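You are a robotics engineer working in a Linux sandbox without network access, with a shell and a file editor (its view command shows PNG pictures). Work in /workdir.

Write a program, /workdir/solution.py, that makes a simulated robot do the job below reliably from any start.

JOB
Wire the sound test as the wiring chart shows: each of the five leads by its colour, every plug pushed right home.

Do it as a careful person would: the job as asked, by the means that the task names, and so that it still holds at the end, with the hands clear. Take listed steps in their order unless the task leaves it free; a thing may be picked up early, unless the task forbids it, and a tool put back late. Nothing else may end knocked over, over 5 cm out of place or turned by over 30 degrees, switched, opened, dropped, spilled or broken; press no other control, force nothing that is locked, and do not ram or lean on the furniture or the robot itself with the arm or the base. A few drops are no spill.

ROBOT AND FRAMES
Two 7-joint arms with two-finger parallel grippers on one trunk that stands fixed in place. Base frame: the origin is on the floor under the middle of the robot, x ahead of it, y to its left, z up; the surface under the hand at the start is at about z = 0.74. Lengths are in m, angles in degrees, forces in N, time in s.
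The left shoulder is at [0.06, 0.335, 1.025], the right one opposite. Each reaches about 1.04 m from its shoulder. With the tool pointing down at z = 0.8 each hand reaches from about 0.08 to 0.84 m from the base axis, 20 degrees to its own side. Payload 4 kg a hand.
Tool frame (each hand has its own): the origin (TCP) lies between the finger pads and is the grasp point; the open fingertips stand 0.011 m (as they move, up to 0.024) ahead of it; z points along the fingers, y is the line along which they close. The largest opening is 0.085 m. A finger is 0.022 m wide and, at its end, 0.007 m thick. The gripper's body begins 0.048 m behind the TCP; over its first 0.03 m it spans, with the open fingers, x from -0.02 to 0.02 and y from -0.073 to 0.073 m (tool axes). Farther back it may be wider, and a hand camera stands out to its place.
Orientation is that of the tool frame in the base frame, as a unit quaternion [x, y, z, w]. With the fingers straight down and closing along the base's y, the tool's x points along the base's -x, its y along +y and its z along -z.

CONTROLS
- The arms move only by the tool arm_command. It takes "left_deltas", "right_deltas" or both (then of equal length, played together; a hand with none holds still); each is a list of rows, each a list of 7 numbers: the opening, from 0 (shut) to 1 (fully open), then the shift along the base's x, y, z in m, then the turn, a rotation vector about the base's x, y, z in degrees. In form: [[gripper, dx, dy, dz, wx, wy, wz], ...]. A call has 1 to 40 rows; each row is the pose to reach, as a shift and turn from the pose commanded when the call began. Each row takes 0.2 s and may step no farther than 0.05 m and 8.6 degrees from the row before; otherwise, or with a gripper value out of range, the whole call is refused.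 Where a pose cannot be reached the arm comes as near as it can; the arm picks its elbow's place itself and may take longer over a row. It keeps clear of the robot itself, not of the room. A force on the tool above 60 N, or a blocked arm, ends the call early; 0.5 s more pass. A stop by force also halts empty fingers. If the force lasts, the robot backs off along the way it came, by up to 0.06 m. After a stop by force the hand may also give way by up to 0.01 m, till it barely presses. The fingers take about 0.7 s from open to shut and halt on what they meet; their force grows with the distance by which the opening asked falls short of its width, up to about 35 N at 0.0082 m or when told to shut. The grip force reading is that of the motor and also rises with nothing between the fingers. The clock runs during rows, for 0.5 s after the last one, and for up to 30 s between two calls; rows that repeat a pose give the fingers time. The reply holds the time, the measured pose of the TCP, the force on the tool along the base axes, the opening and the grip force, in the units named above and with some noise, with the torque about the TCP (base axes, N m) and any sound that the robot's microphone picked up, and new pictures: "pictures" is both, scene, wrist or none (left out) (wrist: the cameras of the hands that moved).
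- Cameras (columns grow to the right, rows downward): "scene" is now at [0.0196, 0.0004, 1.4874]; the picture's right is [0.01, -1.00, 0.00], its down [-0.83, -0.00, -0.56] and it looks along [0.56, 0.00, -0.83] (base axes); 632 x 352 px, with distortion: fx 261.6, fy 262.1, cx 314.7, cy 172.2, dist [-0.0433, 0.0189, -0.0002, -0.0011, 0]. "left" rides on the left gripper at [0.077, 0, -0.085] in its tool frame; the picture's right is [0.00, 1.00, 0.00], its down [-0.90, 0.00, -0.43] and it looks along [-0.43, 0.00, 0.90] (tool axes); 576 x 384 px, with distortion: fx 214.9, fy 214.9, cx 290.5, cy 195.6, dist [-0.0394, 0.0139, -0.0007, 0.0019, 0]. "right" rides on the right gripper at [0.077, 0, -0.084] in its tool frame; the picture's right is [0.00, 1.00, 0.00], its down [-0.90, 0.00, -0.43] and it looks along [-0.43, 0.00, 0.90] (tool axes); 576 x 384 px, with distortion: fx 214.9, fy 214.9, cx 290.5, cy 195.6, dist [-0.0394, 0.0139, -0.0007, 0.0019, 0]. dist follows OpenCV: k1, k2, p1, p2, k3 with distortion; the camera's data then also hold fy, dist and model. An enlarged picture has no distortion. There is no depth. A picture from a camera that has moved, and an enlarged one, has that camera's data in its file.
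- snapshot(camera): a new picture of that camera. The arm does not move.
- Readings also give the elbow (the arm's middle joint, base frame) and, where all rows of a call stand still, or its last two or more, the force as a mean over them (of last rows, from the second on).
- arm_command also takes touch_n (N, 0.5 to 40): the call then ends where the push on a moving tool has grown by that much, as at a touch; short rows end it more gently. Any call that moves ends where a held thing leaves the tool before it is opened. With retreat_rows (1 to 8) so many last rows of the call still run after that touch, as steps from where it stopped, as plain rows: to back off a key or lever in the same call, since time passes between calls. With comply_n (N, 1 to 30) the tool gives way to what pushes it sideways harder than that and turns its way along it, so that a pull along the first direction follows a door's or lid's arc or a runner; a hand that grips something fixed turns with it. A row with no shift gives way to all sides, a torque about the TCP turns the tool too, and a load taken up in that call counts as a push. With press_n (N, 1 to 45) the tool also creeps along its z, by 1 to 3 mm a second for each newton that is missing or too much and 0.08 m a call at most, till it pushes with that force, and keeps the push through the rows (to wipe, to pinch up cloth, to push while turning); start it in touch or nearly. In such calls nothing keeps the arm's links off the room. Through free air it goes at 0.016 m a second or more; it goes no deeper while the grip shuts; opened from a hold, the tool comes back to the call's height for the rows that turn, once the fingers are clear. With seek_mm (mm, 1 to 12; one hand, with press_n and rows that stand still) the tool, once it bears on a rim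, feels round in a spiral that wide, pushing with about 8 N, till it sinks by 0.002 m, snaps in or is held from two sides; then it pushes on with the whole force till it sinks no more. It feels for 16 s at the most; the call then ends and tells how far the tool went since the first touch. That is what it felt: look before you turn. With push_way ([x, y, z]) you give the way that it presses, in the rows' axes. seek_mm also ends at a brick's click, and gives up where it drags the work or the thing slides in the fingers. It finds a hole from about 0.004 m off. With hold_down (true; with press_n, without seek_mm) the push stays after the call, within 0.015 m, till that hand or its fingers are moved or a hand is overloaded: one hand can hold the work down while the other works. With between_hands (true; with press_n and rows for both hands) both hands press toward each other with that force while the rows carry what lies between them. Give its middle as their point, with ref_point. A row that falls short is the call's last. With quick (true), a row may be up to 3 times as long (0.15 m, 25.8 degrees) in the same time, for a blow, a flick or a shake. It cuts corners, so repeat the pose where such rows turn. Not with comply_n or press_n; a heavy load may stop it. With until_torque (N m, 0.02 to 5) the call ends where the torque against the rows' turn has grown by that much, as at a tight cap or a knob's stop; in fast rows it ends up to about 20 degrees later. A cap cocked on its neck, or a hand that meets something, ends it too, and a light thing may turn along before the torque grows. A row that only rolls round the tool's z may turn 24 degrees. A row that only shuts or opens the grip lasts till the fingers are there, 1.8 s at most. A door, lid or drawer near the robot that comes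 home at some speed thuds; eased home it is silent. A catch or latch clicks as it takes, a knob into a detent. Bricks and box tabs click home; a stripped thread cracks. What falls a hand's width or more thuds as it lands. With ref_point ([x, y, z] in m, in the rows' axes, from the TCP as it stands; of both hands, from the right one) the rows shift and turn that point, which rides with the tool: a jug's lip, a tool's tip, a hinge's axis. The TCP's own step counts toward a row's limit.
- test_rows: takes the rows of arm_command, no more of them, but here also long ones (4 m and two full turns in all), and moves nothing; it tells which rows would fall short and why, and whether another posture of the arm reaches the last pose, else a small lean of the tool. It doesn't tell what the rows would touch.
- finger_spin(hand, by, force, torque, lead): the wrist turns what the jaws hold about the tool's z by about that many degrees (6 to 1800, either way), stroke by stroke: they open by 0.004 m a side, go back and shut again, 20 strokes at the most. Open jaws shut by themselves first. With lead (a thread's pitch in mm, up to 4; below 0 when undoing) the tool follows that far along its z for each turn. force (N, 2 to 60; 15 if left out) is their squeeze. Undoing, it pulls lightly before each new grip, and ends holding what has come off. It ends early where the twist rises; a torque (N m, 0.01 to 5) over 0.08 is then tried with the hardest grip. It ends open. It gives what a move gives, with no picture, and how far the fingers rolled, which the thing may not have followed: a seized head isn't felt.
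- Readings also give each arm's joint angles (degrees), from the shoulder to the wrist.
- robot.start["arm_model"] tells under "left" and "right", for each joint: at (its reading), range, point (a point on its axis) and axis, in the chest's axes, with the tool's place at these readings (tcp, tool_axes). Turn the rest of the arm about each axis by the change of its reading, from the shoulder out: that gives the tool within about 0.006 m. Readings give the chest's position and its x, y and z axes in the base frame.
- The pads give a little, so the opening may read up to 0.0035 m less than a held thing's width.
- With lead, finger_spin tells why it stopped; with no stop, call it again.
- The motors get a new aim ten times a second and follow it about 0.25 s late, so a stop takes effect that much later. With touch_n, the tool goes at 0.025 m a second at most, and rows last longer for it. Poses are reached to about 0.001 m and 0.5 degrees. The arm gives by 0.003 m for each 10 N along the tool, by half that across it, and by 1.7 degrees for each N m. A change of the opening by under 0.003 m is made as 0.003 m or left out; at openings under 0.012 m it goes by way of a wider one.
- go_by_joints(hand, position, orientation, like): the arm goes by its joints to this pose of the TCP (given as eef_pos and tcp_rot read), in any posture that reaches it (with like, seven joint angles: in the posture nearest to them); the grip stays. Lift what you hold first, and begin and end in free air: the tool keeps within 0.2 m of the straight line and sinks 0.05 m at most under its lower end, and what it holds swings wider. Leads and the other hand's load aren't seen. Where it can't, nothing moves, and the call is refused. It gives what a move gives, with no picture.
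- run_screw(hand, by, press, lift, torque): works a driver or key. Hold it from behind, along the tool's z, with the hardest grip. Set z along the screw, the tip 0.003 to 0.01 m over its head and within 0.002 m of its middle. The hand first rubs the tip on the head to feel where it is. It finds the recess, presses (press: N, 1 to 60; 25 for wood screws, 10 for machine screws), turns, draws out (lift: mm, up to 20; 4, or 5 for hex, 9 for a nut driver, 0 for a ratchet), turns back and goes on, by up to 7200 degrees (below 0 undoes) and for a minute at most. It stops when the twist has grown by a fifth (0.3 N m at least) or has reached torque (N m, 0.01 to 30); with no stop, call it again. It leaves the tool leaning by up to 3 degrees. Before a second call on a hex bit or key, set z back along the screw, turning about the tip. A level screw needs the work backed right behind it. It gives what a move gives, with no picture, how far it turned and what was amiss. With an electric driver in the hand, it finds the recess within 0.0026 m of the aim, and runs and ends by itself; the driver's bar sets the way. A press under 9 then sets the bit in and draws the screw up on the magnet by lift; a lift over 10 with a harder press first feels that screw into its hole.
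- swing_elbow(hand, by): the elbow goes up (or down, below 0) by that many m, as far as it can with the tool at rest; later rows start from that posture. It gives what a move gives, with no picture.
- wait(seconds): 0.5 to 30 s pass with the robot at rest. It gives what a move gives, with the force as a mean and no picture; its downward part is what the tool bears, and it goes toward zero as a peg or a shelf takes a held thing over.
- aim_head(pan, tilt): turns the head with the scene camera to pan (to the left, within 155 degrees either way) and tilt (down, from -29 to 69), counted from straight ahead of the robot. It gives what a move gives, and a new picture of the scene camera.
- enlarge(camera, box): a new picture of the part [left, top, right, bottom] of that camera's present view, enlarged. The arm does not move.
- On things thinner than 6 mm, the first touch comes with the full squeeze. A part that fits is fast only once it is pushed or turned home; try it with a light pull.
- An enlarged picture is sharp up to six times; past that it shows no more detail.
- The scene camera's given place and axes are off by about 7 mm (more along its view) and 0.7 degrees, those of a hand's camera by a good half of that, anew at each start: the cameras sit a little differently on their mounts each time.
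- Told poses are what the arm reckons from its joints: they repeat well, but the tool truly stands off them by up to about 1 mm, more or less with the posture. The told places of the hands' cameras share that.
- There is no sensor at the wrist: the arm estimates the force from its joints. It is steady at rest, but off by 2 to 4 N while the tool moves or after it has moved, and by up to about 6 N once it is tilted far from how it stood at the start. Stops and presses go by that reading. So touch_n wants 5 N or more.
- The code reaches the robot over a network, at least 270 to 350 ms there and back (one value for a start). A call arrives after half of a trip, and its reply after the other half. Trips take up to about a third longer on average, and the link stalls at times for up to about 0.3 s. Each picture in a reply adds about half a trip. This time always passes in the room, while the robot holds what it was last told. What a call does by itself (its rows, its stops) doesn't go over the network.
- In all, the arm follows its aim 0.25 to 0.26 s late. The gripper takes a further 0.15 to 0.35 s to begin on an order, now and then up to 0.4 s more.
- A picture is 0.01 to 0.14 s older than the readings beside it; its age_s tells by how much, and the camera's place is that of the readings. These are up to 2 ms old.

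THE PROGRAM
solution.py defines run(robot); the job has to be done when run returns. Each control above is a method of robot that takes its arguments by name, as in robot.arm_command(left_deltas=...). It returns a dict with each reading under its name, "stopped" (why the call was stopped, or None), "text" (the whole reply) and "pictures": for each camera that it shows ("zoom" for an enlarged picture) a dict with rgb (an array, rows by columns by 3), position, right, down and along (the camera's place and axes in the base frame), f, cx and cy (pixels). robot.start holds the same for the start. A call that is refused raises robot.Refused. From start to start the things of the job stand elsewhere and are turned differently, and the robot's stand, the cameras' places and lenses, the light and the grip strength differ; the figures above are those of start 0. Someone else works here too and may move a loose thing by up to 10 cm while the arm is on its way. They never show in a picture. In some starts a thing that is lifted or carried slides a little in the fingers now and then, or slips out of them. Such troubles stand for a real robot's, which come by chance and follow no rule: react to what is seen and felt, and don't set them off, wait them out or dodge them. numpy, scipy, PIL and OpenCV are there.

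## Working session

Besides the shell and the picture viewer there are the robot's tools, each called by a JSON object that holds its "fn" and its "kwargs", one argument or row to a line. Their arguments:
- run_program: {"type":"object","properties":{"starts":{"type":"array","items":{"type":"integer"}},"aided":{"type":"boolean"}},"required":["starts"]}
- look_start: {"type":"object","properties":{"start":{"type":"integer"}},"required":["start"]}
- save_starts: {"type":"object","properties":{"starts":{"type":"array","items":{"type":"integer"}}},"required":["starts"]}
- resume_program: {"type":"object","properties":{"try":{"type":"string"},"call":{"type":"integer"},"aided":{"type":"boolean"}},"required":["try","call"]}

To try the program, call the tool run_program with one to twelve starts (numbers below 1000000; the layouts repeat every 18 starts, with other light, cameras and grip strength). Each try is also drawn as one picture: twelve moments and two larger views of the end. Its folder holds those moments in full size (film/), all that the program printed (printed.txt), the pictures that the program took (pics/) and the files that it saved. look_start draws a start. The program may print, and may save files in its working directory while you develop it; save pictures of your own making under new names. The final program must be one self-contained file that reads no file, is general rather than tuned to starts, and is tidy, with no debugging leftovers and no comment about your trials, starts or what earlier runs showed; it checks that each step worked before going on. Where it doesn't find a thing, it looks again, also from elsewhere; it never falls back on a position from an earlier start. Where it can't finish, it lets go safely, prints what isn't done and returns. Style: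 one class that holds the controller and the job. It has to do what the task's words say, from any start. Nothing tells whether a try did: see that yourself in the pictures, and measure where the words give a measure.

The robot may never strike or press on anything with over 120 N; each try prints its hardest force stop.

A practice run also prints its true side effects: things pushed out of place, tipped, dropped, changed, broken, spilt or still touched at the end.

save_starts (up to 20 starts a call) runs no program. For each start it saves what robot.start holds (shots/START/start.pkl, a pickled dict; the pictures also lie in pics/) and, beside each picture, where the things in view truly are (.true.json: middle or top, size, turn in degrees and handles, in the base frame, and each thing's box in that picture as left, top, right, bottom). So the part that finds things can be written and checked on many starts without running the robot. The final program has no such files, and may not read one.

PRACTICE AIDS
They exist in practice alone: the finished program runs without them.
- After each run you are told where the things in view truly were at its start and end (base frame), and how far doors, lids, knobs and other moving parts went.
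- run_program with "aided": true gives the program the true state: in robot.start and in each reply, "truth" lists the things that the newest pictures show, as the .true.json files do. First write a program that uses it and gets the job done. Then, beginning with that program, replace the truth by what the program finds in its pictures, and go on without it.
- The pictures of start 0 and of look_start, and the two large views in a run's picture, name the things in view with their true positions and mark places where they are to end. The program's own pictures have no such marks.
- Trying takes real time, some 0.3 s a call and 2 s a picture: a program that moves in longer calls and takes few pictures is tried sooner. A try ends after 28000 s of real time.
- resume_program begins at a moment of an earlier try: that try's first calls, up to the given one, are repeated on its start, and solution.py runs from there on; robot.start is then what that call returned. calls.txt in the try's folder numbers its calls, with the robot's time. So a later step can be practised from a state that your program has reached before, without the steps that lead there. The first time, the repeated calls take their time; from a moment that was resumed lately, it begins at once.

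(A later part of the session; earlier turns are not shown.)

{"fn": "run_program", "kwargs": {
  "starts": [300,301,302,303,304,305,306,307,308,309,310,311],
  "aided": false
}}

```text
start 300: the program ran to its end; ended at 604 s after 285 calls; force stops 0; side effects: none; picture: runs/027_start300/film.png
truly, at the start (base frame, m): red lead middle [0.34, 0.118, 0.743]; red plug middle [0.459, 0.161, 0.747], turned -82.0 degrees; red plug middle [0.466, 0.108, 0.747], turned -82.0 degrees; black lead middle [0.351, 0.256, 0.743]; black plug middle [0.466, 0.309, 0.747], turned -78.0 degrees; black plug middle [0.478, 0.256, 0.747], turned -78.0 degrees; yellow lead middle [0.385, -0.076, 0.743]; yellow plug middle [0.51, -0.062, 0.747], turned -96.0 degrees; yellow plug middle [0.504, -0.116, 0.747], turned -96.0 degrees; blue lead middle [0.378, 0.031, 0.743]; blue plug middle [0.499, 0.066, 0.747], turned -87.0 degrees; blue plug middle [0.502, 0.012, 0.747], turned -87.0 degrees; green lead middle [0.361, -0.216, 0.743]; green plug middle [0.485, -0.2, 0.747], turned -95.0 degrees; green plug middle [0.48, -0.253, 0.747], turned -95.0 degrees; pressure peg middle [0.434, -0.45, 0.769], turned -90.0 degrees
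truly, at the end (base frame, m): red lead middle [0.444, 0.18, 0.759]; red plug middle [0.56, 0.27, 0.78], turned -90.0 degrees; red plug middle [0.56, 0.095, 0.78], turned -90.0 degrees; black lead middle [0.438, 0.179, 0.761]; black plug middle [0.56, 0.22, 0.78], turned -90.0 degrees; black plug middle [0.56, 0.145, 0.78], turned -90.0 degrees; yellow lead middle [0.451, -0.065, 0.76]; yellow plug middle [0.559, 0.045, 0.78], turned -90.0 degrees; yellow plug middle [0.559, -0.177, 0.78], turned -90.0 degrees; blue lead middle [0.439, -0.035, 0.759]; blue plug middle [0.559, -0.005, 0.78], turned -90.0 degrees; blue plug middle [0.559, -0.077, 0.78], turned -90.0 degrees; green lead middle [0.441, -0.196, 0.76]; green plug middle [0.559, -0.127, 0.78], turned -90.0 degrees; green plug middle [0.559, -0.26, 0.78], turned -90.0 degrees; pressure peg middle [0.434, -0.45, 0.769], turned -90.0 degrees

start 301: the program ran to its end; ended at 590 s after 274 calls; force stops 0; side effects: none; picture: runs/027_start301/film.png
truly, at the start (base frame, m): red lead middle [0.367, 0.146, 0.743]; red plug middle [0.489, 0.182, 0.747], turned -86.0 degrees; red plug middle [0.493, 0.128, 0.747], turned -86.0 degrees; black lead middle [0.366, 0.293, 0.743]; black plug middle [0.492, 0.281, 0.747], turned -108.0 degrees; black plug middle [0.475, 0.229, 0.747], turned -108.0 degrees; yellow lead middle [0.359, -0.101, 0.743]; yellow plug middle [0.485, -0.094, 0.747], turned -100.0 degrees; yellow plug middle [0.476, -0.148, 0.747], turned -100.0 degrees; blue lead middle [0.327, 0.041, 0.743]; blue plug middle [0.452, 0.044, 0.747], turned -101.0 degrees; blue plug middle [0.442, -0.009, 0.747], turned -101.0 degrees; green lead middle [0.397, -0.189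, 0.743]; green plug middle [0.521, -0.212, 0.747], turned -113.0 degrees; green plug middle [0.5, -0.261, 0.747], turned -113.0 degrees
truly, at the end (base frame, m): red lead middle [0.444, 0.181, 0.76]; red plug middle [0.56, 0.27, 0.78], turned -90.0 degrees; red plug middle [0.56, 0.095, 0.78], turned -90.0 degrees; black lead middle [0.439, 0.193, 0.759]; black plug middle [0.56, 0.22, 0.78], turned -90.0 degrees; black plug middle [0.56, 0.145, 0.78], turned -90.0 degrees; yellow lead middle [0.451, -0.067, 0.762]; yellow plug middle [0.559, 0.045, 0.78], turned -90.0 degrees; yellow plug middle [0.559, -0.177, 0.78], turned -90.0 degrees; blue lead middle [0.44, -0.026, 0.758]; blue plug middle [0.559, -0.005, 0.78], turned -90.0 degrees; blue plug middle [0.559, -0.077, 0.78], turned -90.0 degrees; green lead middle [0.441, -0.191, 0.76]; green plug middle [0.559, -0.127, 0.78], turned -90.0 degrees; green plug middle [0.559, -0.26, 0.78], turned -90.0 degrees; pressure peg middle [0.434, -0.45, 0.769], turned -90.0 degrees

start 302: the program ran to its end; ended at 539 s after 258 calls; force stops 0; side effects: none; picture: runs/027_start302/film.png
truly, at the start (base frame, m): red lead middle [0.374, 0.139, 0.743]; red plug middle [0.501, 0.132, 0.747], turned -105.0 degrees; red plug middle [0.486, 0.08, 0.747], turned -105.0 degrees; black lead middle [0.343, 0.226, 0.743]; black plug middle [0.454, 0.287, 0.747], turned -73.0 degrees; black plug middle [0.469, 0.235, 0.747], turned -74.0 degrees; yellow lead middle [0.349, -0.103, 0.743]; yellow plug middle [0.473, -0.116, 0.747], turned -108.0 degrees; yellow plug middle [0.457, -0.167, 0.747], turned -108.0 degrees; blue lead middle [0.352, -0.018, 0.743]; blue plug middle [0.473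, 0.018, 0.747], turned -86.0 degrees; blue plug middle [0.477, -0.036, 0.747], turned -86.0 degrees; green lead middle [0.4, -0.272, 0.743]; green plug middle [0.523, -0.244, 0.747], turned -90.0 degrees; green plug middle [0.523, -0.298, 0.747], turned -90.0 degrees; pressure peg middle [0.434, -0.45, 0.769], turned -90.0 degrees
truly, at the end (base frame, m): red lead middle [0.444, 0.182, 0.762]; red plug middle [0.56, 0.27, 0.78], turned -89.0 degrees; red plug middle [0.56, 0.095, 0.78], turned -90.0 degrees; black lead middle [0.44, 0.198, 0.759]; black plug middle [0.56, 0.22, 0.78], turned -90.0 degrees; black plug middle [0.56, 0.145, 0.78], turned -90.0 degrees; yellow lead middle [0.45, -0.066, 0.762]; yellow plug middle [0.559, 0.045, 0.78], turned -90.0 degrees; yellow plug middle [0.559, -0.177, 0.78], turned -90.0 degrees; blue lead middle [0.439, -0.049, 0.758]; blue plug middle [0.559, -0.005, 0.78], turned -90.0 degrees; blue plug middle [0.559, -0.077, 0.78], turned -90.0 degrees; green lead middle [0.441, -0.19, 0.76]; green plug middle [0.559, -0.127, 0.78], turned -90.0 degrees; green plug middle [0.559, -0.26, 0.78], turned -90.0 degrees; pressure peg middle [0.434, -0.45, 0.769], turned -90.0 degrees

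start 303: the program ran to its end; ended at 540 s after 258 calls; force stops 0; side effects: none; picture: runs/027_start303/film.png
truly, at the start (base frame, m): red lead middle [0.486, 0.135, 0.743]; red plug middle [0.603, 0.183, 0.747], turned -80.0 degrees; red plug middle [0.613, 0.13, 0.747], turned -80.0 degrees; black lead middle [0.439, 0.263, 0.743]; black plug middle [0.561, 0.297, 0.747], turned -87.0 degrees; black plug middle [0.564, 0.243, 0.747], turned -87.0 degrees; yellow lead middle [0.489, -0.156, 0.743]; yellow plug middle [0.607, -0.116, 0.747], turned -84.0 degrees; yellow plug middle [0.613, -0.169, 0.747], turned -84.0 degrees; blue lead middle [0.471, 0.002, 0.743]; blue plug middle [0.584, 0.056, 0.747], turned -77.0 degrees; blue plug middle [0.596, 0.004, 0.747], turned -77.0 degrees; green lead middle [0.418, -0.233, 0.743]; green plug middle [0.542, -0.213, 0.747], turned -93.0 degrees; green plug middle [0.539, -0.267, 0.747], turned -93.0 degrees; pressure peg middle [0.488, -0.45, 0.769], turned -90.0 degrees
truly, at the end (base frame, m): red lead middle [0.544, 0.181, 0.76]; red plug middle [0.66, 0.27, 0.78], turned -90.0 degrees; red plug middle [0.66, 0.095, 0.78], turned -90.0 degrees; black lead middle [0.539, 0.185, 0.759]; black plug middle [0.66, 0.22, 0.78], turned -90.0 degrees; black plug middle [0.66, 0.145, 0.78], turned -90.0 degrees; yellow lead middle [0.551, -0.07, 0.76]; yellow plug middle [0.659, 0.045, 0.78], turned -90.0 degrees; yellow plug middle [0.659, -0.177, 0.78], turned -90.0 degrees; blue lead middle [0.548, -0.061, 0.777]; blue plug middle [0.659, -0.005, 0.78], turned -90.0 degrees; blue plug middle [0.659, -0.077, 0.78], turned -90.0 degrees; green lead middle [0.541, -0.196, 0.76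]; green plug middle [0.659, -0.127, 0.78], turned -90.0 degrees; green plug middle [0.659, -0.26, 0.78], turned -90.0 degrees; pressure peg middle [0.534, -0.45, 0.769], turned -90.0 degrees

start 304: the program ran to its end; ended at 569 s after 270 calls; force stops 0; side effects: none; picture: runs/027_start304/film.png
truly, at the start (base frame, m): red lead middle [0.398, 0.081, 0.744]; red plug middle [0.518, 0.123, 0.747], turned -82.0 degrees; red plug middle [0.523, 0.069, 0.747], turned -85.0 degrees; black lead middle [0.364, 0.255, 0.743]; black plug middle [0.49, 0.265, 0.747], turned -98.0 degrees; black plug middle [0.483, 0.212, 0.747], turned -98.0 degrees; yellow lead middle [0.317, -0.1, 0.743]; yellow plug middle [0.441, -0.081, 0.747], turned -94.0 degrees; yellow plug middle [0.437, -0.135, 0.747], turned -94.0 degrees; blue lead middle [0.353, 0.018, 0.743]; blue plug middle [0.478, 0.026, 0.747], turned -98.0 degrees; blue plug middle [0.472, -0.026, 0.747], turned -100.0 degrees; green lead middle [0.391, -0.234, 0.743]; green plug middle [0.515, -0.254, 0.747], turned -112.0 degrees; green plug middle [0.495, -0.305, 0.747], turned -112.0 degrees; wiring chart middle [0.841, 0.0, 0.879], turned -90.0 degrees
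truly, at the end (base frame, m): red lead middle [0.469, 0.135, 0.767]; red plug middle [0.56, 0.27, 0.78], turned -89.0 degrees; red plug middle [0.56, 0.095, 0.78], turned -90.0 degrees; black lead middle [0.441, 0.178, 0.755]; black plug middle [0.56, 0.22, 0.78], turned -90.0 degrees; black plug middle [0.56, 0.145, 0.78], turned -90.0 degrees; yellow lead middle [0.451, -0.065, 0.76]; yellow plug middle [0.559, 0.045, 0.78], turned -90.0 degrees; yellow plug middle [0.559, -0.177, 0.78], turned -90.0 degrees; blue lead middle [0.446, -0.013, 0.758]; blue plug middle [0.559, -0.005, 0.78], turned -90.0 degrees; blue plug middle [0.559, -0.077, 0.78], turned -90.0 degrees; green lead middle [0.441, -0.192, 0.76]; green plug middle [0.559, -0.127, 0.78], turned -90.0 degrees; green plug middle [0.559, -0.26, 0.78], turned -90.0 degrees; pressure peg middle [0.434, -0.45, 0.769], turned -90.0 degrees
A red plug had to be drawn into the open first; looking again.

start 305: the program ran to its end; ended at 609 s after 289 calls; force stops 0; side effects: none; picture: runs/027_start305/film.png
truly, at the start (base frame, m): red lead middle [0.359, 0.007, 0.744]; red plug middle [0.47, 0.055, 0.747], turned -81.0 degrees; red plug middle [0.49, 0.007, 0.747], turned -83.0 degrees; black lead middle [0.368, 0.121, 0.743]; black plug middle [0.486, 0.166, 0.747], turned -81.0 degrees; black plug middle [0.494, 0.113, 0.747], turned -81.0 degrees; yellow lead middle [0.364, -0.159, 0.743]; yellow plug middle [0.489, -0.162, 0.747], turned -103.0 degrees; yellow plug middle [0.476, -0.214, 0.747], turned -104.0 degrees; blue lead middle [0.349, -0.046, 0.744]; blue plug middle [0.473, -0.061, 0.747], turned -109.0 degrees; blue plug middle [0.456, -0.112, 0.747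], turned -109.0 degrees; green lead middle [0.358, -0.341, 0.743]; green plug middle [0.462, -0.272, 0.747], turned -69.0 degrees; green plug middle [0.482, -0.322, 0.747], turned -69.0 degrees; pressure peg middle [0.434, -0.55, 0.769], turned -90.0 degrees
truly, at the end (base frame, m): red lead middle [0.448, 0.062, 0.761]; red plug middle [0.56, 0.17, 0.78], turned -90.0 degrees; red plug middle [0.56, -0.005, 0.78], turned -90.0 degrees; black lead middle [0.438, 0.081, 0.76]; black plug middle [0.56, 0.12, 0.78], turned -90.0 degrees; black plug middle [0.56, 0.045, 0.78], turned -90.0 degrees; yellow lead middle [0.451, -0.166, 0.76]; yellow plug middle [0.559, -0.055, 0.78], turned -90.0 degrees; yellow plug middle [0.559, -0.277, 0.78], turned -90.0 degrees; blue lead middle [0.465, -0.084, 0.762]; blue plug middle [0.559, -0.105, 0.78], turned -90.0 degrees; blue plug middle [0.559, -0.177, 0.78], turned -90.0 degrees; green lead middle [0.441, -0.291, 0.76]; green plug middle [0.559, -0.227, 0.78], turned -90.0 degrees; green plug middle [0.559, -0.36, 0.78], turned -90.0 degrees; pressure peg middle [0.434, -0.55, 0.769], turned -90.0 degrees

start 306: the program ran to its end; ended at 615 s after 289 calls; force stops 0; side effects: none; picture: runs/027_start306/film.png
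truly, at the start (base frame, m): red lead middle [0.441, 0.183, 0.743]; red plug middle [0.557, 0.132, 0.747], turned -126.0 degrees; red plug middle [0.525, 0.088, 0.747], turned -126.0 degrees; black lead middle [0.393, 0.279, 0.743]; black plug middle [0.519, 0.277, 0.747], turned -103.0 degrees; black plug middle [0.507, 0.225, 0.747], turned -103.0 degrees; yellow lead middle [0.371, -0.143, 0.743]; yellow plug middle [0.474, -0.07, 0.747], turned -67.0 degrees; yellow plug middle [0.494, -0.12, 0.747], turned -67.0 degrees; blue lead middle [0.45, -0.031, 0.743]; blue plug middle [0.558, 0.019, 0.747], turned -67.0 degrees; blue plug middle [0.58, -0.031, 0.747], turned -67.0 degrees; green lead middle [0.361, -0.302, 0.743]; green plug middle [0.447, -0.21, 0.747], turned -56.0 degrees; green plug middle [0.477, -0.255, 0.747], turned -56.0 degrees; pressure peg middle [0.53, -0.45, 0.769], turned -90.0 degrees
truly, at the end (base frame, m): red lead middle [0.494, 0.183, 0.762]; red plug middle [0.61, 0.27, 0.78], turned -90.0 degrees; red plug middle [0.61, 0.095, 0.78], turned -90.0 degrees; black lead middle [0.491, 0.199, 0.759]; black plug middle [0.61, 0.22, 0.78], turned -90.0 degrees; black plug middle [0.61, 0.145, 0.78], turned -90.0 degrees; yellow lead middle [0.501, -0.067, 0.761]; yellow plug middle [0.609, 0.045, 0.78], turned -90.0 degrees; yellow plug middle [0.609, -0.177, 0.78], turned -90.0 degrees; blue lead middle [0.49, -0.026, 0.758]; blue plug middle [0.609, -0.005, 0.78], turned -90.0 degrees; blue plug middle [0.609, -0.077, 0.78], turned -90.0 degrees; green lead middle [0.491, -0.192, 0.76]; green plug middle [0.609, -0.127, 0.78], turned -90.0 degrees; green plug middle [0.609, -0.26, 0.78], turned -90.0 degrees; pressure peg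 middle [0.484, -0.45, 0.769], turned -90.0 degrees

start 307: the program ran to its end; ended at 583 s after 275 calls; force stops 0; side effects: none; picture: runs/027_start307/film.png
truly, at the start (base frame, m): red lead middle [0.43, 0.072, 0.743]; red plug middle [0.554, 0.096, 0.747], turned -91.0 degrees; red plug middle [0.553, 0.042, 0.747], turned -91.0 degrees; black lead middle [0.409, 0.232, 0.743]; black plug middle [0.534, 0.253, 0.747], turned -93.0 degrees; black plug middle [0.531, 0.199, 0.747], turned -93.0 degrees; yellow lead middle [0.398, -0.184, 0.744]; yellow plug middle [0.505, -0.123, 0.747], turned -71.0 degrees; yellow plug middle [0.522, -0.164, 0.747], turned -73.0 degrees; blue lead middle [0.393, -0.007, 0.743]; blue plug middle [0.518, -0.019, 0.747], turned -108.0 degrees; blue plug middle [0.502, -0.07, 0.747], turned -108.0 degrees; green lead middle [0.397, -0.235, 0.743]; green plug middle [0.522, -0.22, 0.747], turned -96.0 degrees; green plug middle [0.516, -0.274, 0.747], turned -96.0 degrees; pressure peg middle [0.484, -0.5, 0.769], turned -90.0 degrees
truly, at the end (base frame, m): red lead middle [0.494, 0.132, 0.76]; red plug middle [0.61, 0.22, 0.78], turned -90.0 degrees; red plug middle [0.61, 0.045, 0.78], turned -90.0 degrees; black lead middle [0.489, 0.128, 0.759]; black plug middle [0.61, 0.17, 0.78], turned -90.0 degrees; black plug middle [0.61, 0.095, 0.78], turned -90.0 degrees; yellow lead middle [0.501, -0.117, 0.761]; yellow plug middle [0.609, -0.005, 0.78], turned -90.0 degrees; yellow plug middle [0.609, -0.227, 0.78], turned -90.0 degrees; blue lead middle [0.49, -0.075, 0.759]; blue plug middle [0.609, -0.055, 0.78], turned -90.0 degrees; blue plug middle [0.609, -0.127, 0.78], turned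 -90.0 degrees; green lead middle [0.491, -0.246, 0.76]; green plug middle [0.609, -0.177, 0.78], turned -90.0 degrees; green plug middle [0.609, -0.31, 0.78], turned -90.0 degrees; pressure peg middle [0.484, -0.5, 0.769], turned -90.0 degrees

start 308: the program ran to its end; ended at 572 s after 284 calls; force stops 0; side effects: none; picture: runs/027_start308/film.png
truly, at the start (base frame, m): red lead middle [0.356, 0.227, 0.743]; red plug middle [0.482, 0.225, 0.747], turned -103.0 degrees; red plug middle [0.47, 0.172, 0.747], turned -103.0 degrees; black lead middle [0.354, 0.31, 0.743]; black plug middle [0.478, 0.338, 0.747], turned -89.0 degrees; black plug middle [0.478, 0.284, 0.747], turned -89.0 degrees; yellow lead middle [0.38, 0.013, 0.743]; yellow plug middle [0.499, -0.035, 0.747], turned -122.0 degrees; yellow plug middle [0.463, -0.076, 0.747], turned -122.0 degrees; blue lead middle [0.388, 0.075, 0.744]; blue plug middle [0.507, 0.108, 0.747], turned -84.0 degrees; blue plug middle [0.514, 0.057, 0.747], turned -88.0 degrees; green lead middle [0.32, -0.181, 0.743]; green plug middle [0.444, -0.161, 0.747], turned -93.0 degrees; green plug middle [0.441, -0.215, 0.747], turned -93.0 degrees; pressure peg middle [0.526, -0.4, 0.769], turned -90.0 degrees
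truly, at the end (base frame, m): red lead middle [0.444, 0.23, 0.759]; red plug middle [0.56, 0.32, 0.78], turned -90.0 degrees; red plug middle [0.56, 0.145, 0.78], turned -90.0 degrees; black lead middle [0.438, 0.229, 0.76]; black plug middle [0.56, 0.27, 0.78], turned -90.0 degrees; black plug middle [0.56, 0.195, 0.78], turned -90.0 degrees; yellow lead middle [0.45, -0.017, 0.761]; yellow plug middle [0.559, 0.095, 0.78], turned -90.0 degrees; yellow plug middle [0.559, -0.127, 0.78], turned -90.0 degrees; blue lead middle [0.44, 0.024, 0.758]; blue plug middle [0.559, 0.045, 0.78], turned -90.0 degrees; blue plug middle [0.559, -0.027, 0.78], turned -90.0 degrees; green lead middle [0.441, -0.141, 0.76]; green plug middle [0.559, -0.077, 0.78], turned -90.0 degrees; green plug middle [0.559, -0.21, 0.78], turned -90.0 degrees; pressure peg middle [0.434, -0.4, 0.769], turned -90.0 degrees

start 309: the program ran to its end; ended at 540 s after 259 calls; force stops 0; side effects: none; picture: runs/027_start309/film.png
truly, at the start (base frame, m): red lead middle [0.318, 0.09, 0.743]; red plug middle [0.437, 0.133, 0.747], turned -77.0 degrees; red plug middle [0.444, 0.08, 0.747], turned -86.0 degrees; black lead middle [0.33, 0.163, 0.744]; black plug middle [0.42, 0.253, 0.747], turned -57.0 degrees; black plug middle [0.447, 0.207, 0.747], turned -59.0 degrees; yellow lead middle [0.303, -0.11, 0.743]; yellow plug middle [0.428, -0.113, 0.747], turned -104.0 degrees; yellow plug middle [0.415, -0.166, 0.747], turned -104.0 degrees; blue lead middle [0.293, -0.001, 0.743]; blue plug middle [0.42, 0.008, 0.747], turned -95.0 degrees; blue plug middle [0.408, -0.043, 0.747], turned -103.0 degrees; green lead middle [0.354, -0.385, 0.743]; green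 plug middle [0.441, -0.295, 0.747], turned -57.0 degrees; green plug middle [0.471, -0.34, 0.747], turned -57.0 degrees; pressure peg middle [0.476, -0.5, 0.769], turned -90.0 degrees
truly, at the end (base frame, m): red lead middle [0.396, 0.127, 0.761]; red plug middle [0.51, 0.22, 0.78], turned -90.0 degrees; red plug middle [0.51, 0.045, 0.78], turned -90.0 degrees; black lead middle [0.405, 0.167, 0.764]; black plug middle [0.51, 0.17, 0.78], turned -90.0 degrees; black plug middle [0.51, 0.095, 0.78], turned -90.0 degrees; yellow lead middle [0.401, -0.116, 0.76]; yellow plug middle [0.509, -0.005, 0.78], turned -90.0 degrees; yellow plug middle [0.509, -0.227, 0.78], turned -90.0 degrees; blue lead middle [0.389, -0.08, 0.759]; blue plug middle [0.509, -0.055, 0.78], turned -90.0 degrees; blue plug middle [0.509, -0.127, 0.78], turned -90.0 degrees; green lead middle [0.391, -0.241, 0.76]; green plug middle [0.509, -0.177, 0.78], turned -90.0 degrees; green plug middle [0.509, -0.31, 0.78], turned -90.0 degrees; pressure peg middle [0.384, -0.5, 0.769], turned -90.0 degrees

start 310: the program ran to its end; ended at 593 s after 284 calls; force stops 0; side effects: none; picture: runs/027_start310/film.png
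truly, at the start (base frame, m): red lead middle [0.387, 0.145, 0.743]; red plug middle [0.512, 0.167, 0.747], turned -92.0 degrees; red plug middle [0.51, 0.113, 0.747], turned -92.0 degrees; black lead middle [0.37, 0.259, 0.743]; black plug middle [0.493, 0.289, 0.747], turned -89.0 degrees; black plug middle [0.494, 0.235, 0.747], turned -89.0 degrees; yellow lead middle [0.361, -0.072, 0.743]; yellow plug middle [0.486, -0.081, 0.747], turned -107.0 degrees; yellow plug middle [0.471, -0.133, 0.747], turned -107.0 degrees; blue lead middle [0.369, 0.067, 0.743]; blue plug middle [0.494, 0.053, 0.747], turned -109.0 degrees; blue plug middle [0.477, 0.002, 0.747], turned -109.0 degrees; green lead middle [0.383, -0.299, 0.743]; green plug middle [0.502, -0.258, 0.747], turned -84.0 degrees; green plug middle [0.508, -0.312, 0.747], turned -84.0 degrees; pressure peg middle [0.48, -0.45, 0.769], turned -90.0 degrees
truly, at the end (base frame, m): red lead middle [0.444, 0.181, 0.759]; red plug middle [0.56, 0.27, 0.78], turned -90.0 degrees; red plug middle [0.56, 0.095, 0.78], turned -90.0 degrees; black lead middle [0.438, 0.179, 0.76]; black plug middle [0.56, 0.22, 0.78], turned -90.0 degrees; black plug middle [0.56, 0.145, 0.78], turned -90.0 degrees; yellow lead middle [0.451, -0.067, 0.762]; yellow plug middle [0.559, 0.045, 0.78], turned -90.0 degrees; yellow plug middle [0.559, -0.177, 0.78], turned -90.0 degrees; blue lead middle [0.44, -0.026, 0.758]; blue plug middle [0.559, -0.005, 0.78], turned -90.0 degrees; blue plug middle [0.559, -0.077, 0.78], turned -90.0 degrees; green lead middle [0.441, -0.191, 0.76]; green plug middle [0.559, -0.127, 0.78], turned -90.0 degrees; green plug middle [0.559, -0.26, 0.78], turned -90.0 degrees; pressure peg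 middle [0.434, -0.45, 0.769], turned -90.0 degrees

start 311: the program ran to its end; ended at 616 s after 296 calls; force stops 0; side effects: none; picture: runs/027_start311/film.png
truly, at the start (base frame, m): red lead middle [0.431, 0.211, 0.744]; red plug middle [0.553, 0.192, 0.747], turned -109.0 degrees; red plug middle [0.54, 0.142, 0.747], turned -109.0 degrees; black lead middle [0.442, 0.298, 0.744]; black plug middle [0.561, 0.351, 0.747], turned -76.0 degrees; black plug middle [0.564, 0.298, 0.747], turned -80.0 degrees; yellow lead middle [0.435, -0.123, 0.745]; yellow plug middle [0.536, -0.048, 0.747], turned -62.0 degrees; yellow plug middle [0.558, -0.098, 0.747], turned -68.0 degrees; blue lead middle [0.419, 0.052, 0.743]; blue plug middle [0.544, 0.049, 0.747], turned -104.0 degrees; blue plug middle [0.532, -0.004, 0.747], turned -104.0 degrees; green lead middle [0.387, -0.15, 0.744]; green plug middle [0.508, -0.184, 0.747], turned -111.0 degrees; green plug middle [0.483, -0.228, 0.747], turned -121.0 degrees
truly, at the end (base frame, m): red lead middle [0.494, 0.232, 0.762]; red plug middle [0.61, 0.32, 0.78], turned -90.0 degrees; red plug middle [0.61, 0.145, 0.78], turned -90.0 degrees; black lead middle [0.489, 0.229, 0.759]; black plug middle [0.61, 0.27, 0.78], turned -90.0 degrees; black plug middle [0.61, 0.195, 0.78], turned -90.0 degrees; yellow lead middle [0.5, -0.017, 0.761]; yellow plug middle [0.609, 0.095, 0.78], turned -90.0 degrees; yellow plug middle [0.609, -0.127, 0.78], turned -90.0 degrees; blue lead middle [0.489, 0.018, 0.758]; blue plug middle [0.609, 0.045, 0.78], turned -90.0 degrees; blue plug middle [0.609, -0.027, 0.78], turned -90.0 degrees; green lead middle [0.502, -0.139, 0.762]; green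 plug middle [0.609, -0.21, 0.78], turned -90.0 degrees; green plug middle [0.609, -0.077, 0.78], turned -90.0 degrees; pressure peg middle [0.484, -0.4, 0.769], turned -90.0 degrees
A green plug had to be drawn into the open first; looking again.
```

```bash
cd /workdir && cp solution.py tmp/solution_027.py && sed -n 700,1010p solution.py
```

```text
    own = in_way(edges)[0]
    least = np.array([own.max(initial=0), -own.min(initial=0)]) + 0.0025
    height = place[2] - BENCH
    tips = max(0.0048, height - HALF_WIDTH) if seats else max(0.0015, height - 0.009)
    across, up = in_way(plug.solids)
    reached = height + up - tips
    solids = nearest(across[reached > 0], np.interp(reached[reached > 0], *FINGER_BACK) + 0.001)
    across, up = in_way(plug.cords)
    raised = up > (0.001 if seats else tips - height)
    cords = nearest(across[raised], FINGER_THICK + 0.003, 2)
    jaws = np.clip(np.minimum(solids, cords), least, least + 0.004)
    entry = None
    if (cords - least).min() < -0.003:
        offsets = sorted(np.arange(-0.04, 0.041, 0.001), key=abs)
        reach = np.interp(height + up[raised] - 2 * HALF_WIDTH, *FINGER_BACK) + 0.003
        entry = offsets[np.argmin([max((np.abs(across[raised] - offset) < reach).sum(), 2) for offset in offsets])]
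    flat = ~raised & (across < jaws[0] + FINGER_THICK) & (across > -jaws[1] - FINGER_THICK)
    if seats and flat.sum() < 5 and entry is None and (solids - jaws).min() > 0.005:
        tips = max(0.0015, height - HALF_WIDTH)
    spare, room = (solids - least).min(), (cords - least).min()
    return SimpleNamespace(place=place, yaw=yaw, seats=seats, offset=(jaws[0] - jaws[1]) / 2, gap=jaws.sum(), entry=entry,
                           tips=tips, spare=spare, room=room, merit=min(spare, 0.004) + 0.15 * min(room, 0), tow=None)


def is_pinned(plug):
    """Whether something stands over the plug's front, so that it must be drawn back before it is lifted."""
    along, across, up = ((np.vstack([plug.cords, plug.solids]) - plug.middle) @ turn("z", plug.yaw)).T
    return ((up > 0.001) & (along > 0) & (along < 0.034) & (np.abs(across) < 0.008)).sum() > 3


def way_out(plug, ways):
    """The one of the level shifts that takes a plug farthest into the open."""
    edges = plug_edges(plug.colour, plug.middle, plug.yaw)[:, :2]
    solids = cKDTree(plug.solids[:, :2])
    cords = cKDTree(np.vstack([plug.solids, plug.cords[plug.cords[:, 2] > BENCH + 2 * HALF_WIDTH]])[:, :2])

    def clearance(things, way):
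        return min(things.query(edges + way[:2])[0].min(), 0.025)

    return max(ways, key=lambda way: np.mean([clearance(solids, share * way) for share in (0.15, 0.3, 0.6, 1)])
               + 0.4 * clearance(cords, way))


def reachable_yaw(hand, yaw):
    """The heading nearest to yaw that this hand's wrist can take."""
    return SIDE[hand] * float(np.clip(SIDE[hand] * yaw, -42, 105))


def holding_pose(hold, middle, yaw):
    """The tool's pose that brings the held plug's tip to where it is when the plug lies level at middle, heading toward yaw."""
    axes = tool_axes(yaw, np.clip(hold.pitch + NOSE_UP, *HOLDING_PITCH))
    tip = HALF_LENGTH + PIN[hold.colour]
    return middle + tip * heading(yaw) - axes @ (hold.middle + tip * hold.ahead), axes


def tcp_over(place, yaw, tips):
    """Where the TCP is when the fingers, grasping at the place, keep tips clear of the bench."""
    lean = np.radians(GRASP_PITCH)
    height = BENCH + tips + FINGERTIP * np.cos(lean) + FINGER_HALF * np.sin(lean)
    return np.array([*place[:2], height]) - heading(yaw) * (height - place[2]) * np.tan(lean)


class SoundTest:
    """Controls the robot and does the job."""

    def __init__(self, robot):
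        self.robot = robot
        self.reading = dict(robot.start)
        self.grip = {hand: 1.0 for hand in HANDS}
        self.plain = {camera: make_view(picture) for camera, picture in robot.start["pictures"].items()}
        self.tool_at_plain = {hand: self.pose(hand) for hand in HANDS}
        self.mount = {camera: np.zeros(6) for camera in self.plain}
        self.trim = {camera: np.zeros(6) for camera in self.plain}
        self.sockets = {}
        self.row = self.chart = self.cords = None
        self.pushed_home, self.wired, self.firm = set(), set(), set()
        self.moves, self.failures = [0] * len(SOCKET_ROW), [0] * len(SOCKET_ROW)
        self.tried = {colour: [] for colour in COLOURS}

    # ------------------------------------------------------------ moving

    def pose(self, hand):
        return (np.array(self.reading[hand + "_eef_pos"], float),
                Rotation.from_quat(self.reading[hand + "_tcp_rot"]).as_matrix())

    def rows(self, hand, poses, step):
        """Rows that lead from where the hand is through the poses, and rest on the last."""
        start, start_axes = at, axes = self.pose(hand)
        rows = []
        for goal, goal_axes in poses:
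            swing = Rotation.from_matrix(goal_axes @ axes.T).as_rotvec(degrees=True)
            count = int(max(np.linalg.norm(goal - at) / step, np.linalg.norm(swing) / 7.5)) + 1
            for share in np.arange(1, count + 1) / count:
                turned = Rotation.from_rotvec(swing * share, degrees=True) * Rotation.from_matrix(axes @ start_axes.T)
                rows.append([self.grip[hand], *(at + (goal - at) * share - start), *turned.as_rotvec(degrees=True)])
            at, axes = goal, goal_axes
        return np.array(rows + rows[-1:] * 2)

    def command(self, rows, **options):
        self.reading = self.robot.arm_command(**{hand + "_deltas": np.asarray(rows[hand], float).tolist() for hand in rows},
                                              **options)
        return self.reading

    def move(self, hand, *poses, step=0.045, **options):
        """Lead one hand through the poses; tells whether it got to the last one."""
        for pose in poses[:-1]:
            if len(self.rows(hand, poses, step)) <= 40:
                break
            if not self.move(hand, pose, step=step):
                return False
            poses = poses[1:]
        rows = self.rows(hand, poses, step)
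        while len(rows) > 40:
            if self.command({hand: rows[:36]})["stopped"]:
                return False
            rows = self.rows(hand, poses, step)
        stopped = self.command({hand: rows}, **options)["stopped"]
        return not stopped and np.linalg.norm(self.pose(hand)[0] - poses[-1][0]) < 0.005

    def set_gap(self, hand, gap):
        self.grip[hand] = gap / FULL_OPENING
        return self.command({hand: [[self.grip[hand], 0, 0, 0, 0, 0, 0]]})[hand + "_finger_gap"]

    def take_posture(self, hand, at, axes):
        """Go to a pose in free air by the joints, so that the elbow ends out to the side."""
        with contextlib.suppress(self.robot.Refused):
            self.reading = self.robot.go_by_joints(hand=hand, position=at.tolist(), like=list(POSTURE),
                                                   orientation=Rotation.from_matrix(axes).as_quat().tolist())

    def park(self, hand, shift=(0, 0, 0)):
        """Take the hand up and aside, from where its camera overlooks the leads."""
        if self.row is None:
            goal = np.array([0.36, 0.40 * SIDE[hand], 1.0]), tool_axes(0, 0)
            self.take_posture(hand, *goal)
        else:
            goal = (np.array([self.row[0] - 0.15, 0.55 * self.row[1] + 0.33 * SIDE[hand], 1.0]) + shift,
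                    turn("x", -33 * SIDE[hand]) @ tool_axes(0, 0))
        at, axes = self.pose(hand)
        if np.linalg.norm(at - goal[0]) > 0.015:
            self.grip[hand] = 1.0 if at[2] > BENCH + 0.08 else self.grip[hand]
            rise = [(np.array([at[0] - 0.01, at[1], TRAVEL_HEIGHT]), axes)] if at[2] < TRAVEL_HEIGHT - 0.01 else []
            if self.move(hand, *rise, goal) and abs(self.reading[hand + "_joint angles"][1] - POSTURE[1]) > 35:
                self.take_posture(hand, *goal)

    # ------------------------------------------------------------ looking

    def look(self, camera, points):
        """An enlarged view of the points."""
        plain = self.plain[camera]
        if camera in HANDS:
            (then, axes_then), (now, axes_now) = self.tool_at_plain[camera], self.pose(camera)
            change = axes_now @ axes_then.T
            plain = SimpleNamespace(**{**vars(plain), "origin": now + change @ (plain.origin - then),
                                       "axes": plain.axes @ change.T})
        uv = project(remounted(plain, self.mount[camera]), np.reshape(points, (-1, 3)))
        size = np.array(plain.rgb.shape[1::-1])
        half = np.maximum(np.ptp(uv, axis=0) / 2 + 2, size / 12)
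        middle = np.clip((uv.min(0) + uv.max(0)) / 2, 0, size)
        box = np.clip([middle - half, middle + half], 0, size).round().astype(int).ravel().tolist()
        return remounted(make_view(self.robot.enlarge(camera=camera, box=box)["pictures"]["zoom"]), self.mount[camera])

    def on_bench(self, out, left, height=0.0):
        """The points that lie out from the panel, left of its middle and over the bench."""
        x, y, yaw = self.row
        return grid(np.array([x, y, BENCH + height]), -heading(yaw), heading(yaw + 90), out, left)

    def find_instruments(self):
        """Find the row of sockets with the head, and read the chart behind it."""
        for pan, tilt in ((0, 50), (0, 42), (12, 48), (-12, 48), (0, 58)):
            self.reading = self.robot.aim_head(pan=pan, tilt=tilt)
            self.plain["scene"] = make_view(self.reading["pictures"]["scene"])
            self.row, rise = find_socket_row([self.plain["scene"]], 0.03, 0.22)
            if self.row is None:
                continue
            self.mount["scene"][:3] = self.plain["scene"].axes @ (-rise * UP)
            self.chart = read_chart(self.look("scene", [self.on_bench([-0.15, -0.3], [-0.3, 0.3], height)
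                                                         for height in (0.08, 0.32)]))
            if self.chart is not None:
                return
        raise RuntimeError("the sockets or the wiring chart were not found")

    def calibrate(self, hand):
        """Look at the sockets from several sides, to learn their places and how this hand's camera sits."""
        views = []
        for shift in (0.0, 0.04):
            for yaw, pitch, distance, height, left in LOOKS_AT_SOCKETS:
                yaw = self.row[2] + yaw * SIDE[hand]
                aim = self.on_bench([0], [(left + shift) * SIDE[hand]], height)[0, 0]
                self.move(hand, (aim - distance * heading(yaw), tool_axes(yaw, pitch)), pictures="wrist")
                views.append(make_view(self.reading["pictures"][hand]))
            fit = fit_mount(views, find_socket_row(views, 0.01, 0.1)[0] or self.row)
            if fit is None:
                continue
            mount, sockets, sightings, miss = fit
            agrees = all(np.linalg.norm((sockets - known).mean(0)) < 0.008 for known in self.sockets.values())
            if agrees and miss < 0.0005 and (sightings >= 2).sum() >= 5:
                self.mount[hand], self.sockets[hand] = mount, sockets
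                return
        raise RuntimeError(f"the {hand} hand's camera could not make out the sockets")

    def calibrate_head(self):
        """Learn how the head's camera sits, from the sockets as the hands found them."""
        sockets = (self.sockets["left"] + self.sockets["right"]) / 2
        yaw = yaw_of(SOCKET_ROW @ (sockets - sockets.mean(0))) - 90
        row = (*(sockets - row_points(0, 0, yaw)).mean(0)[:2], yaw)
        self.mount["scene"][:3] += self.plain["scene"].axes @ np.array([row[0] - self.row[0], row[1] - self.row[1], 0])
        self.row = row
        fit = fit_mount([self.look("scene", self.on_bench([-0.04, 0.04], [-0.32, 0.3], SOCKET_HEIGHT))], row, True)
        if fit is not None:
            self.mount["scene"] += fit[0]

    def overlook(self, shift, far, right, left):
        """Views of the bench from the head and from both hands."""
        for hand in HANDS:
            self.park(hand, shift)
        area = self.on_bench(np.linspace(-0.01, far, 4), np.linspace(right, left + 0.01, 4))
        ground = self.on_bench(np.arange(0.04, 0.26, 0.01), np.arange(-0.35, 0.28, 0.01))
        views = {camera: add_colour_maps(self.look(camera, area), ground) for camera in ("scene", *HANDS)}
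        if not self.pushed_home:
            bench = self.on_bench(np.arange(0.04, 0.28, 0.001), np.arange(-0.38, 0.3, 0.001), CORD_RADIUS)
            self.trim.update({hand: align(views[hand], views["scene"], bench) for hand in HANDS})
        return [remounted(view, self.trim[camera]) for camera, view in views.items()]

    def prepare(self):
        for hand in HANDS:
            self.park(hand)
        self.find_instruments()
        for hand in HANDS:
            self.calibrate(hand)
            self.park(hand)
        self.calibrate_head()

    def in_panel(self, points):
        """Points as (out from the panel, to the left of its middle)."""
        return ((points - [*self.row[:2], 0]) @ turn("z", self.row[2]))[..., :2] * [-1, 1]

    def home(self, hand, socket):
        """Where the middle of a plug is when it is right home in the socket."""
        return self.sockets[hand][socket] - HALF_LENGTH * heading(self.row[2])

    def survey(self):
        """Look over the bench, if need be again and wider: check the seated plugs, and give the loose ones."""
        for shift, far, right, left in OVERLOOKS:
            views = self.overlook(shift, far, right, left)
            self.wired = {socket for socket in self.pushed_home if self.shows_seated(views, socket)}
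            area = self.on_bench(np.arange(0.008, far, 0.001), np.arange(right, left, 0.001))
            cloud, colours = carve(views, (area[::2, ::2] + height * UP for height in np.arange(0.002, 0.058, 0.002)))
            plugs = [plug for k, colour in enumerate(COLOURS)
                     for plug in self.loose_plugs(views, area, colour, cloud[colours == k])]
            if len(plugs) + len(self.wired) == len(SOCKET_ROW):
                break
        self.map_obstacles(cloud, colours, plugs)
        return plugs

    def shows_seated(self, views, socket):
        body = self.on_bench(np.arange(0.008, 0.025, 0.004), SOCKET_ROW[socket] + np.array([-0.003, 0.003]), SOCKET_HEIGHT)
        return filled(views, body, self.chart[socket]).mean() > 0.4

    def find_plugs(self, views, area, colour, lead, sockets):
        """Up to one plug of this colour for each of the sockets; lead is the points that its lead fills."""
        out, left = np.moveaxis(self.in_panel(area), -1, 0)
        at_other_sockets = (out < 0.053) & (np.abs(left[..., None] - SOCKET_ROW[sockets]) > 0.012).all(-1)
        # A plug may lie on the bench or hang over it, and cords may hide it from all but the head.
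        searches = [(HALF_WIDTH + 0.007 * k, views) for k in range(7)] + [(HALF_WIDTH, views[:1])]
        found = []
        for height, witnesses in searches:
            if sum(likeness > 0.75 for likeness, _, _ in found) < len(sockets):
                points = area + height * UP
                image = filled(views, points, colour, witnesses) * ~(at_other_sockets & (height > 0.02))
                found = best_plugs(found + search_plugs(image, points, len(sockets)), len(sockets))
        plugs, doubtful = [], []
        for likeness, middle, yaw in found:
            tail = trace_cord(lead, middle - 0.02 * heading(yaw), -heading(yaw))
            plug = SimpleNamespace(middle=middle, ahead=heading(yaw), tail=tail, level=True)
            (plugs if likeness > 0.7 or len(tail) > 10 else doubtful).append(plug)
        if len(plugs) < len(sockets):
            known = [plug.middle for plug in plugs] + [self.home("left", k) for k in self.wired if self.chart[k] == colour]
            lump = find_lump(lead[np.all([np.linalg.norm(lead - at, axis=1) > 0.022 for at in known + [UP]], 0)])
            tail = trace_cord(lead, lump[0] - 0.02 * lump[1], -lump[1]) if lump else []
            if len(tail) > 10:
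                plugs.append(SimpleNamespace(middle=lump[0], ahead=lump[1], tail=tail, level=False))
        doubtful = [plug for plug in doubtful if all(np.linalg.norm(plug.middle - p.middle) > 0.025 for p in plugs)]
        return (plugs + doubtful)[:len(sockets)]

    def loose_plugs(self, views, area, colour, lead):
        """The plugs of one lead that are not seated, each with its socket and the lanes that seating it will cover."""
        pair = [k for k, wanted in enumerate(self.chart) if wanted == colour]
        sockets = [k for k in pair if k not in self.wired]
        plugs = sorted(self.find_plugs(views, area, colour, lead, sockets), key=lambda plug: -plug.middle[1])
        if len(plugs) == 1:
            sockets.sort(key=lambda k: abs(self.home("left", k)[1] - plugs[0].middle[1]))
        outward = -heading(self.row[2])
        seated = [trace_cord(lead, self.home("left", k) + 0.02 * outward, outward) for k in pair if k in self.wired]
        for socket, plug in zip(sockets, plugs):
            plug.colour, plug.lead, plug.socket, plug.yaw = colour, lead, socket, yaw_of(plug.ahead)
            plug.other_half = np.vstack(seated + [p.tail for p in plugs if p is not plug] + [np.zeros((0, 3))])
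            plug.moves, plug.failures, plug.tried = self.moves[socket], self.failures[socket], self.tried[colour]
            plug.hand = choose_hand(plug, self.home("left", socket))
            plug.places = self.in_panel(plug.middle + np.outer([0.02, 0, -0.02], plug.ahead))
            plug.bend = self.in_panel(plug.middle - 0.2 * heading(plug.yaw))
            if len(sockets) == 2:
                plug.lanes = [(np.array([HALF_LENGTH, SOCKET_ROW[socket]]), plug.bend)]
            else:
                plug.lanes = [(np.array([HALF_LENGTH, SOCKET_ROW[k]]), np.array([0.2, SOCKET_ROW[pair].mean()])) for k in pair]
        return plugs

    def map_obstacles(self, cloud, colours, plugs):
        """Pick out the cords, and give each plug the cords and solid things round it and a grasp between them."""
        black = colours == COLOURS.index("black")
        cord = self.in_panel(cloud)[:, 0] > np.where(black, 0.05, 0.035)
```

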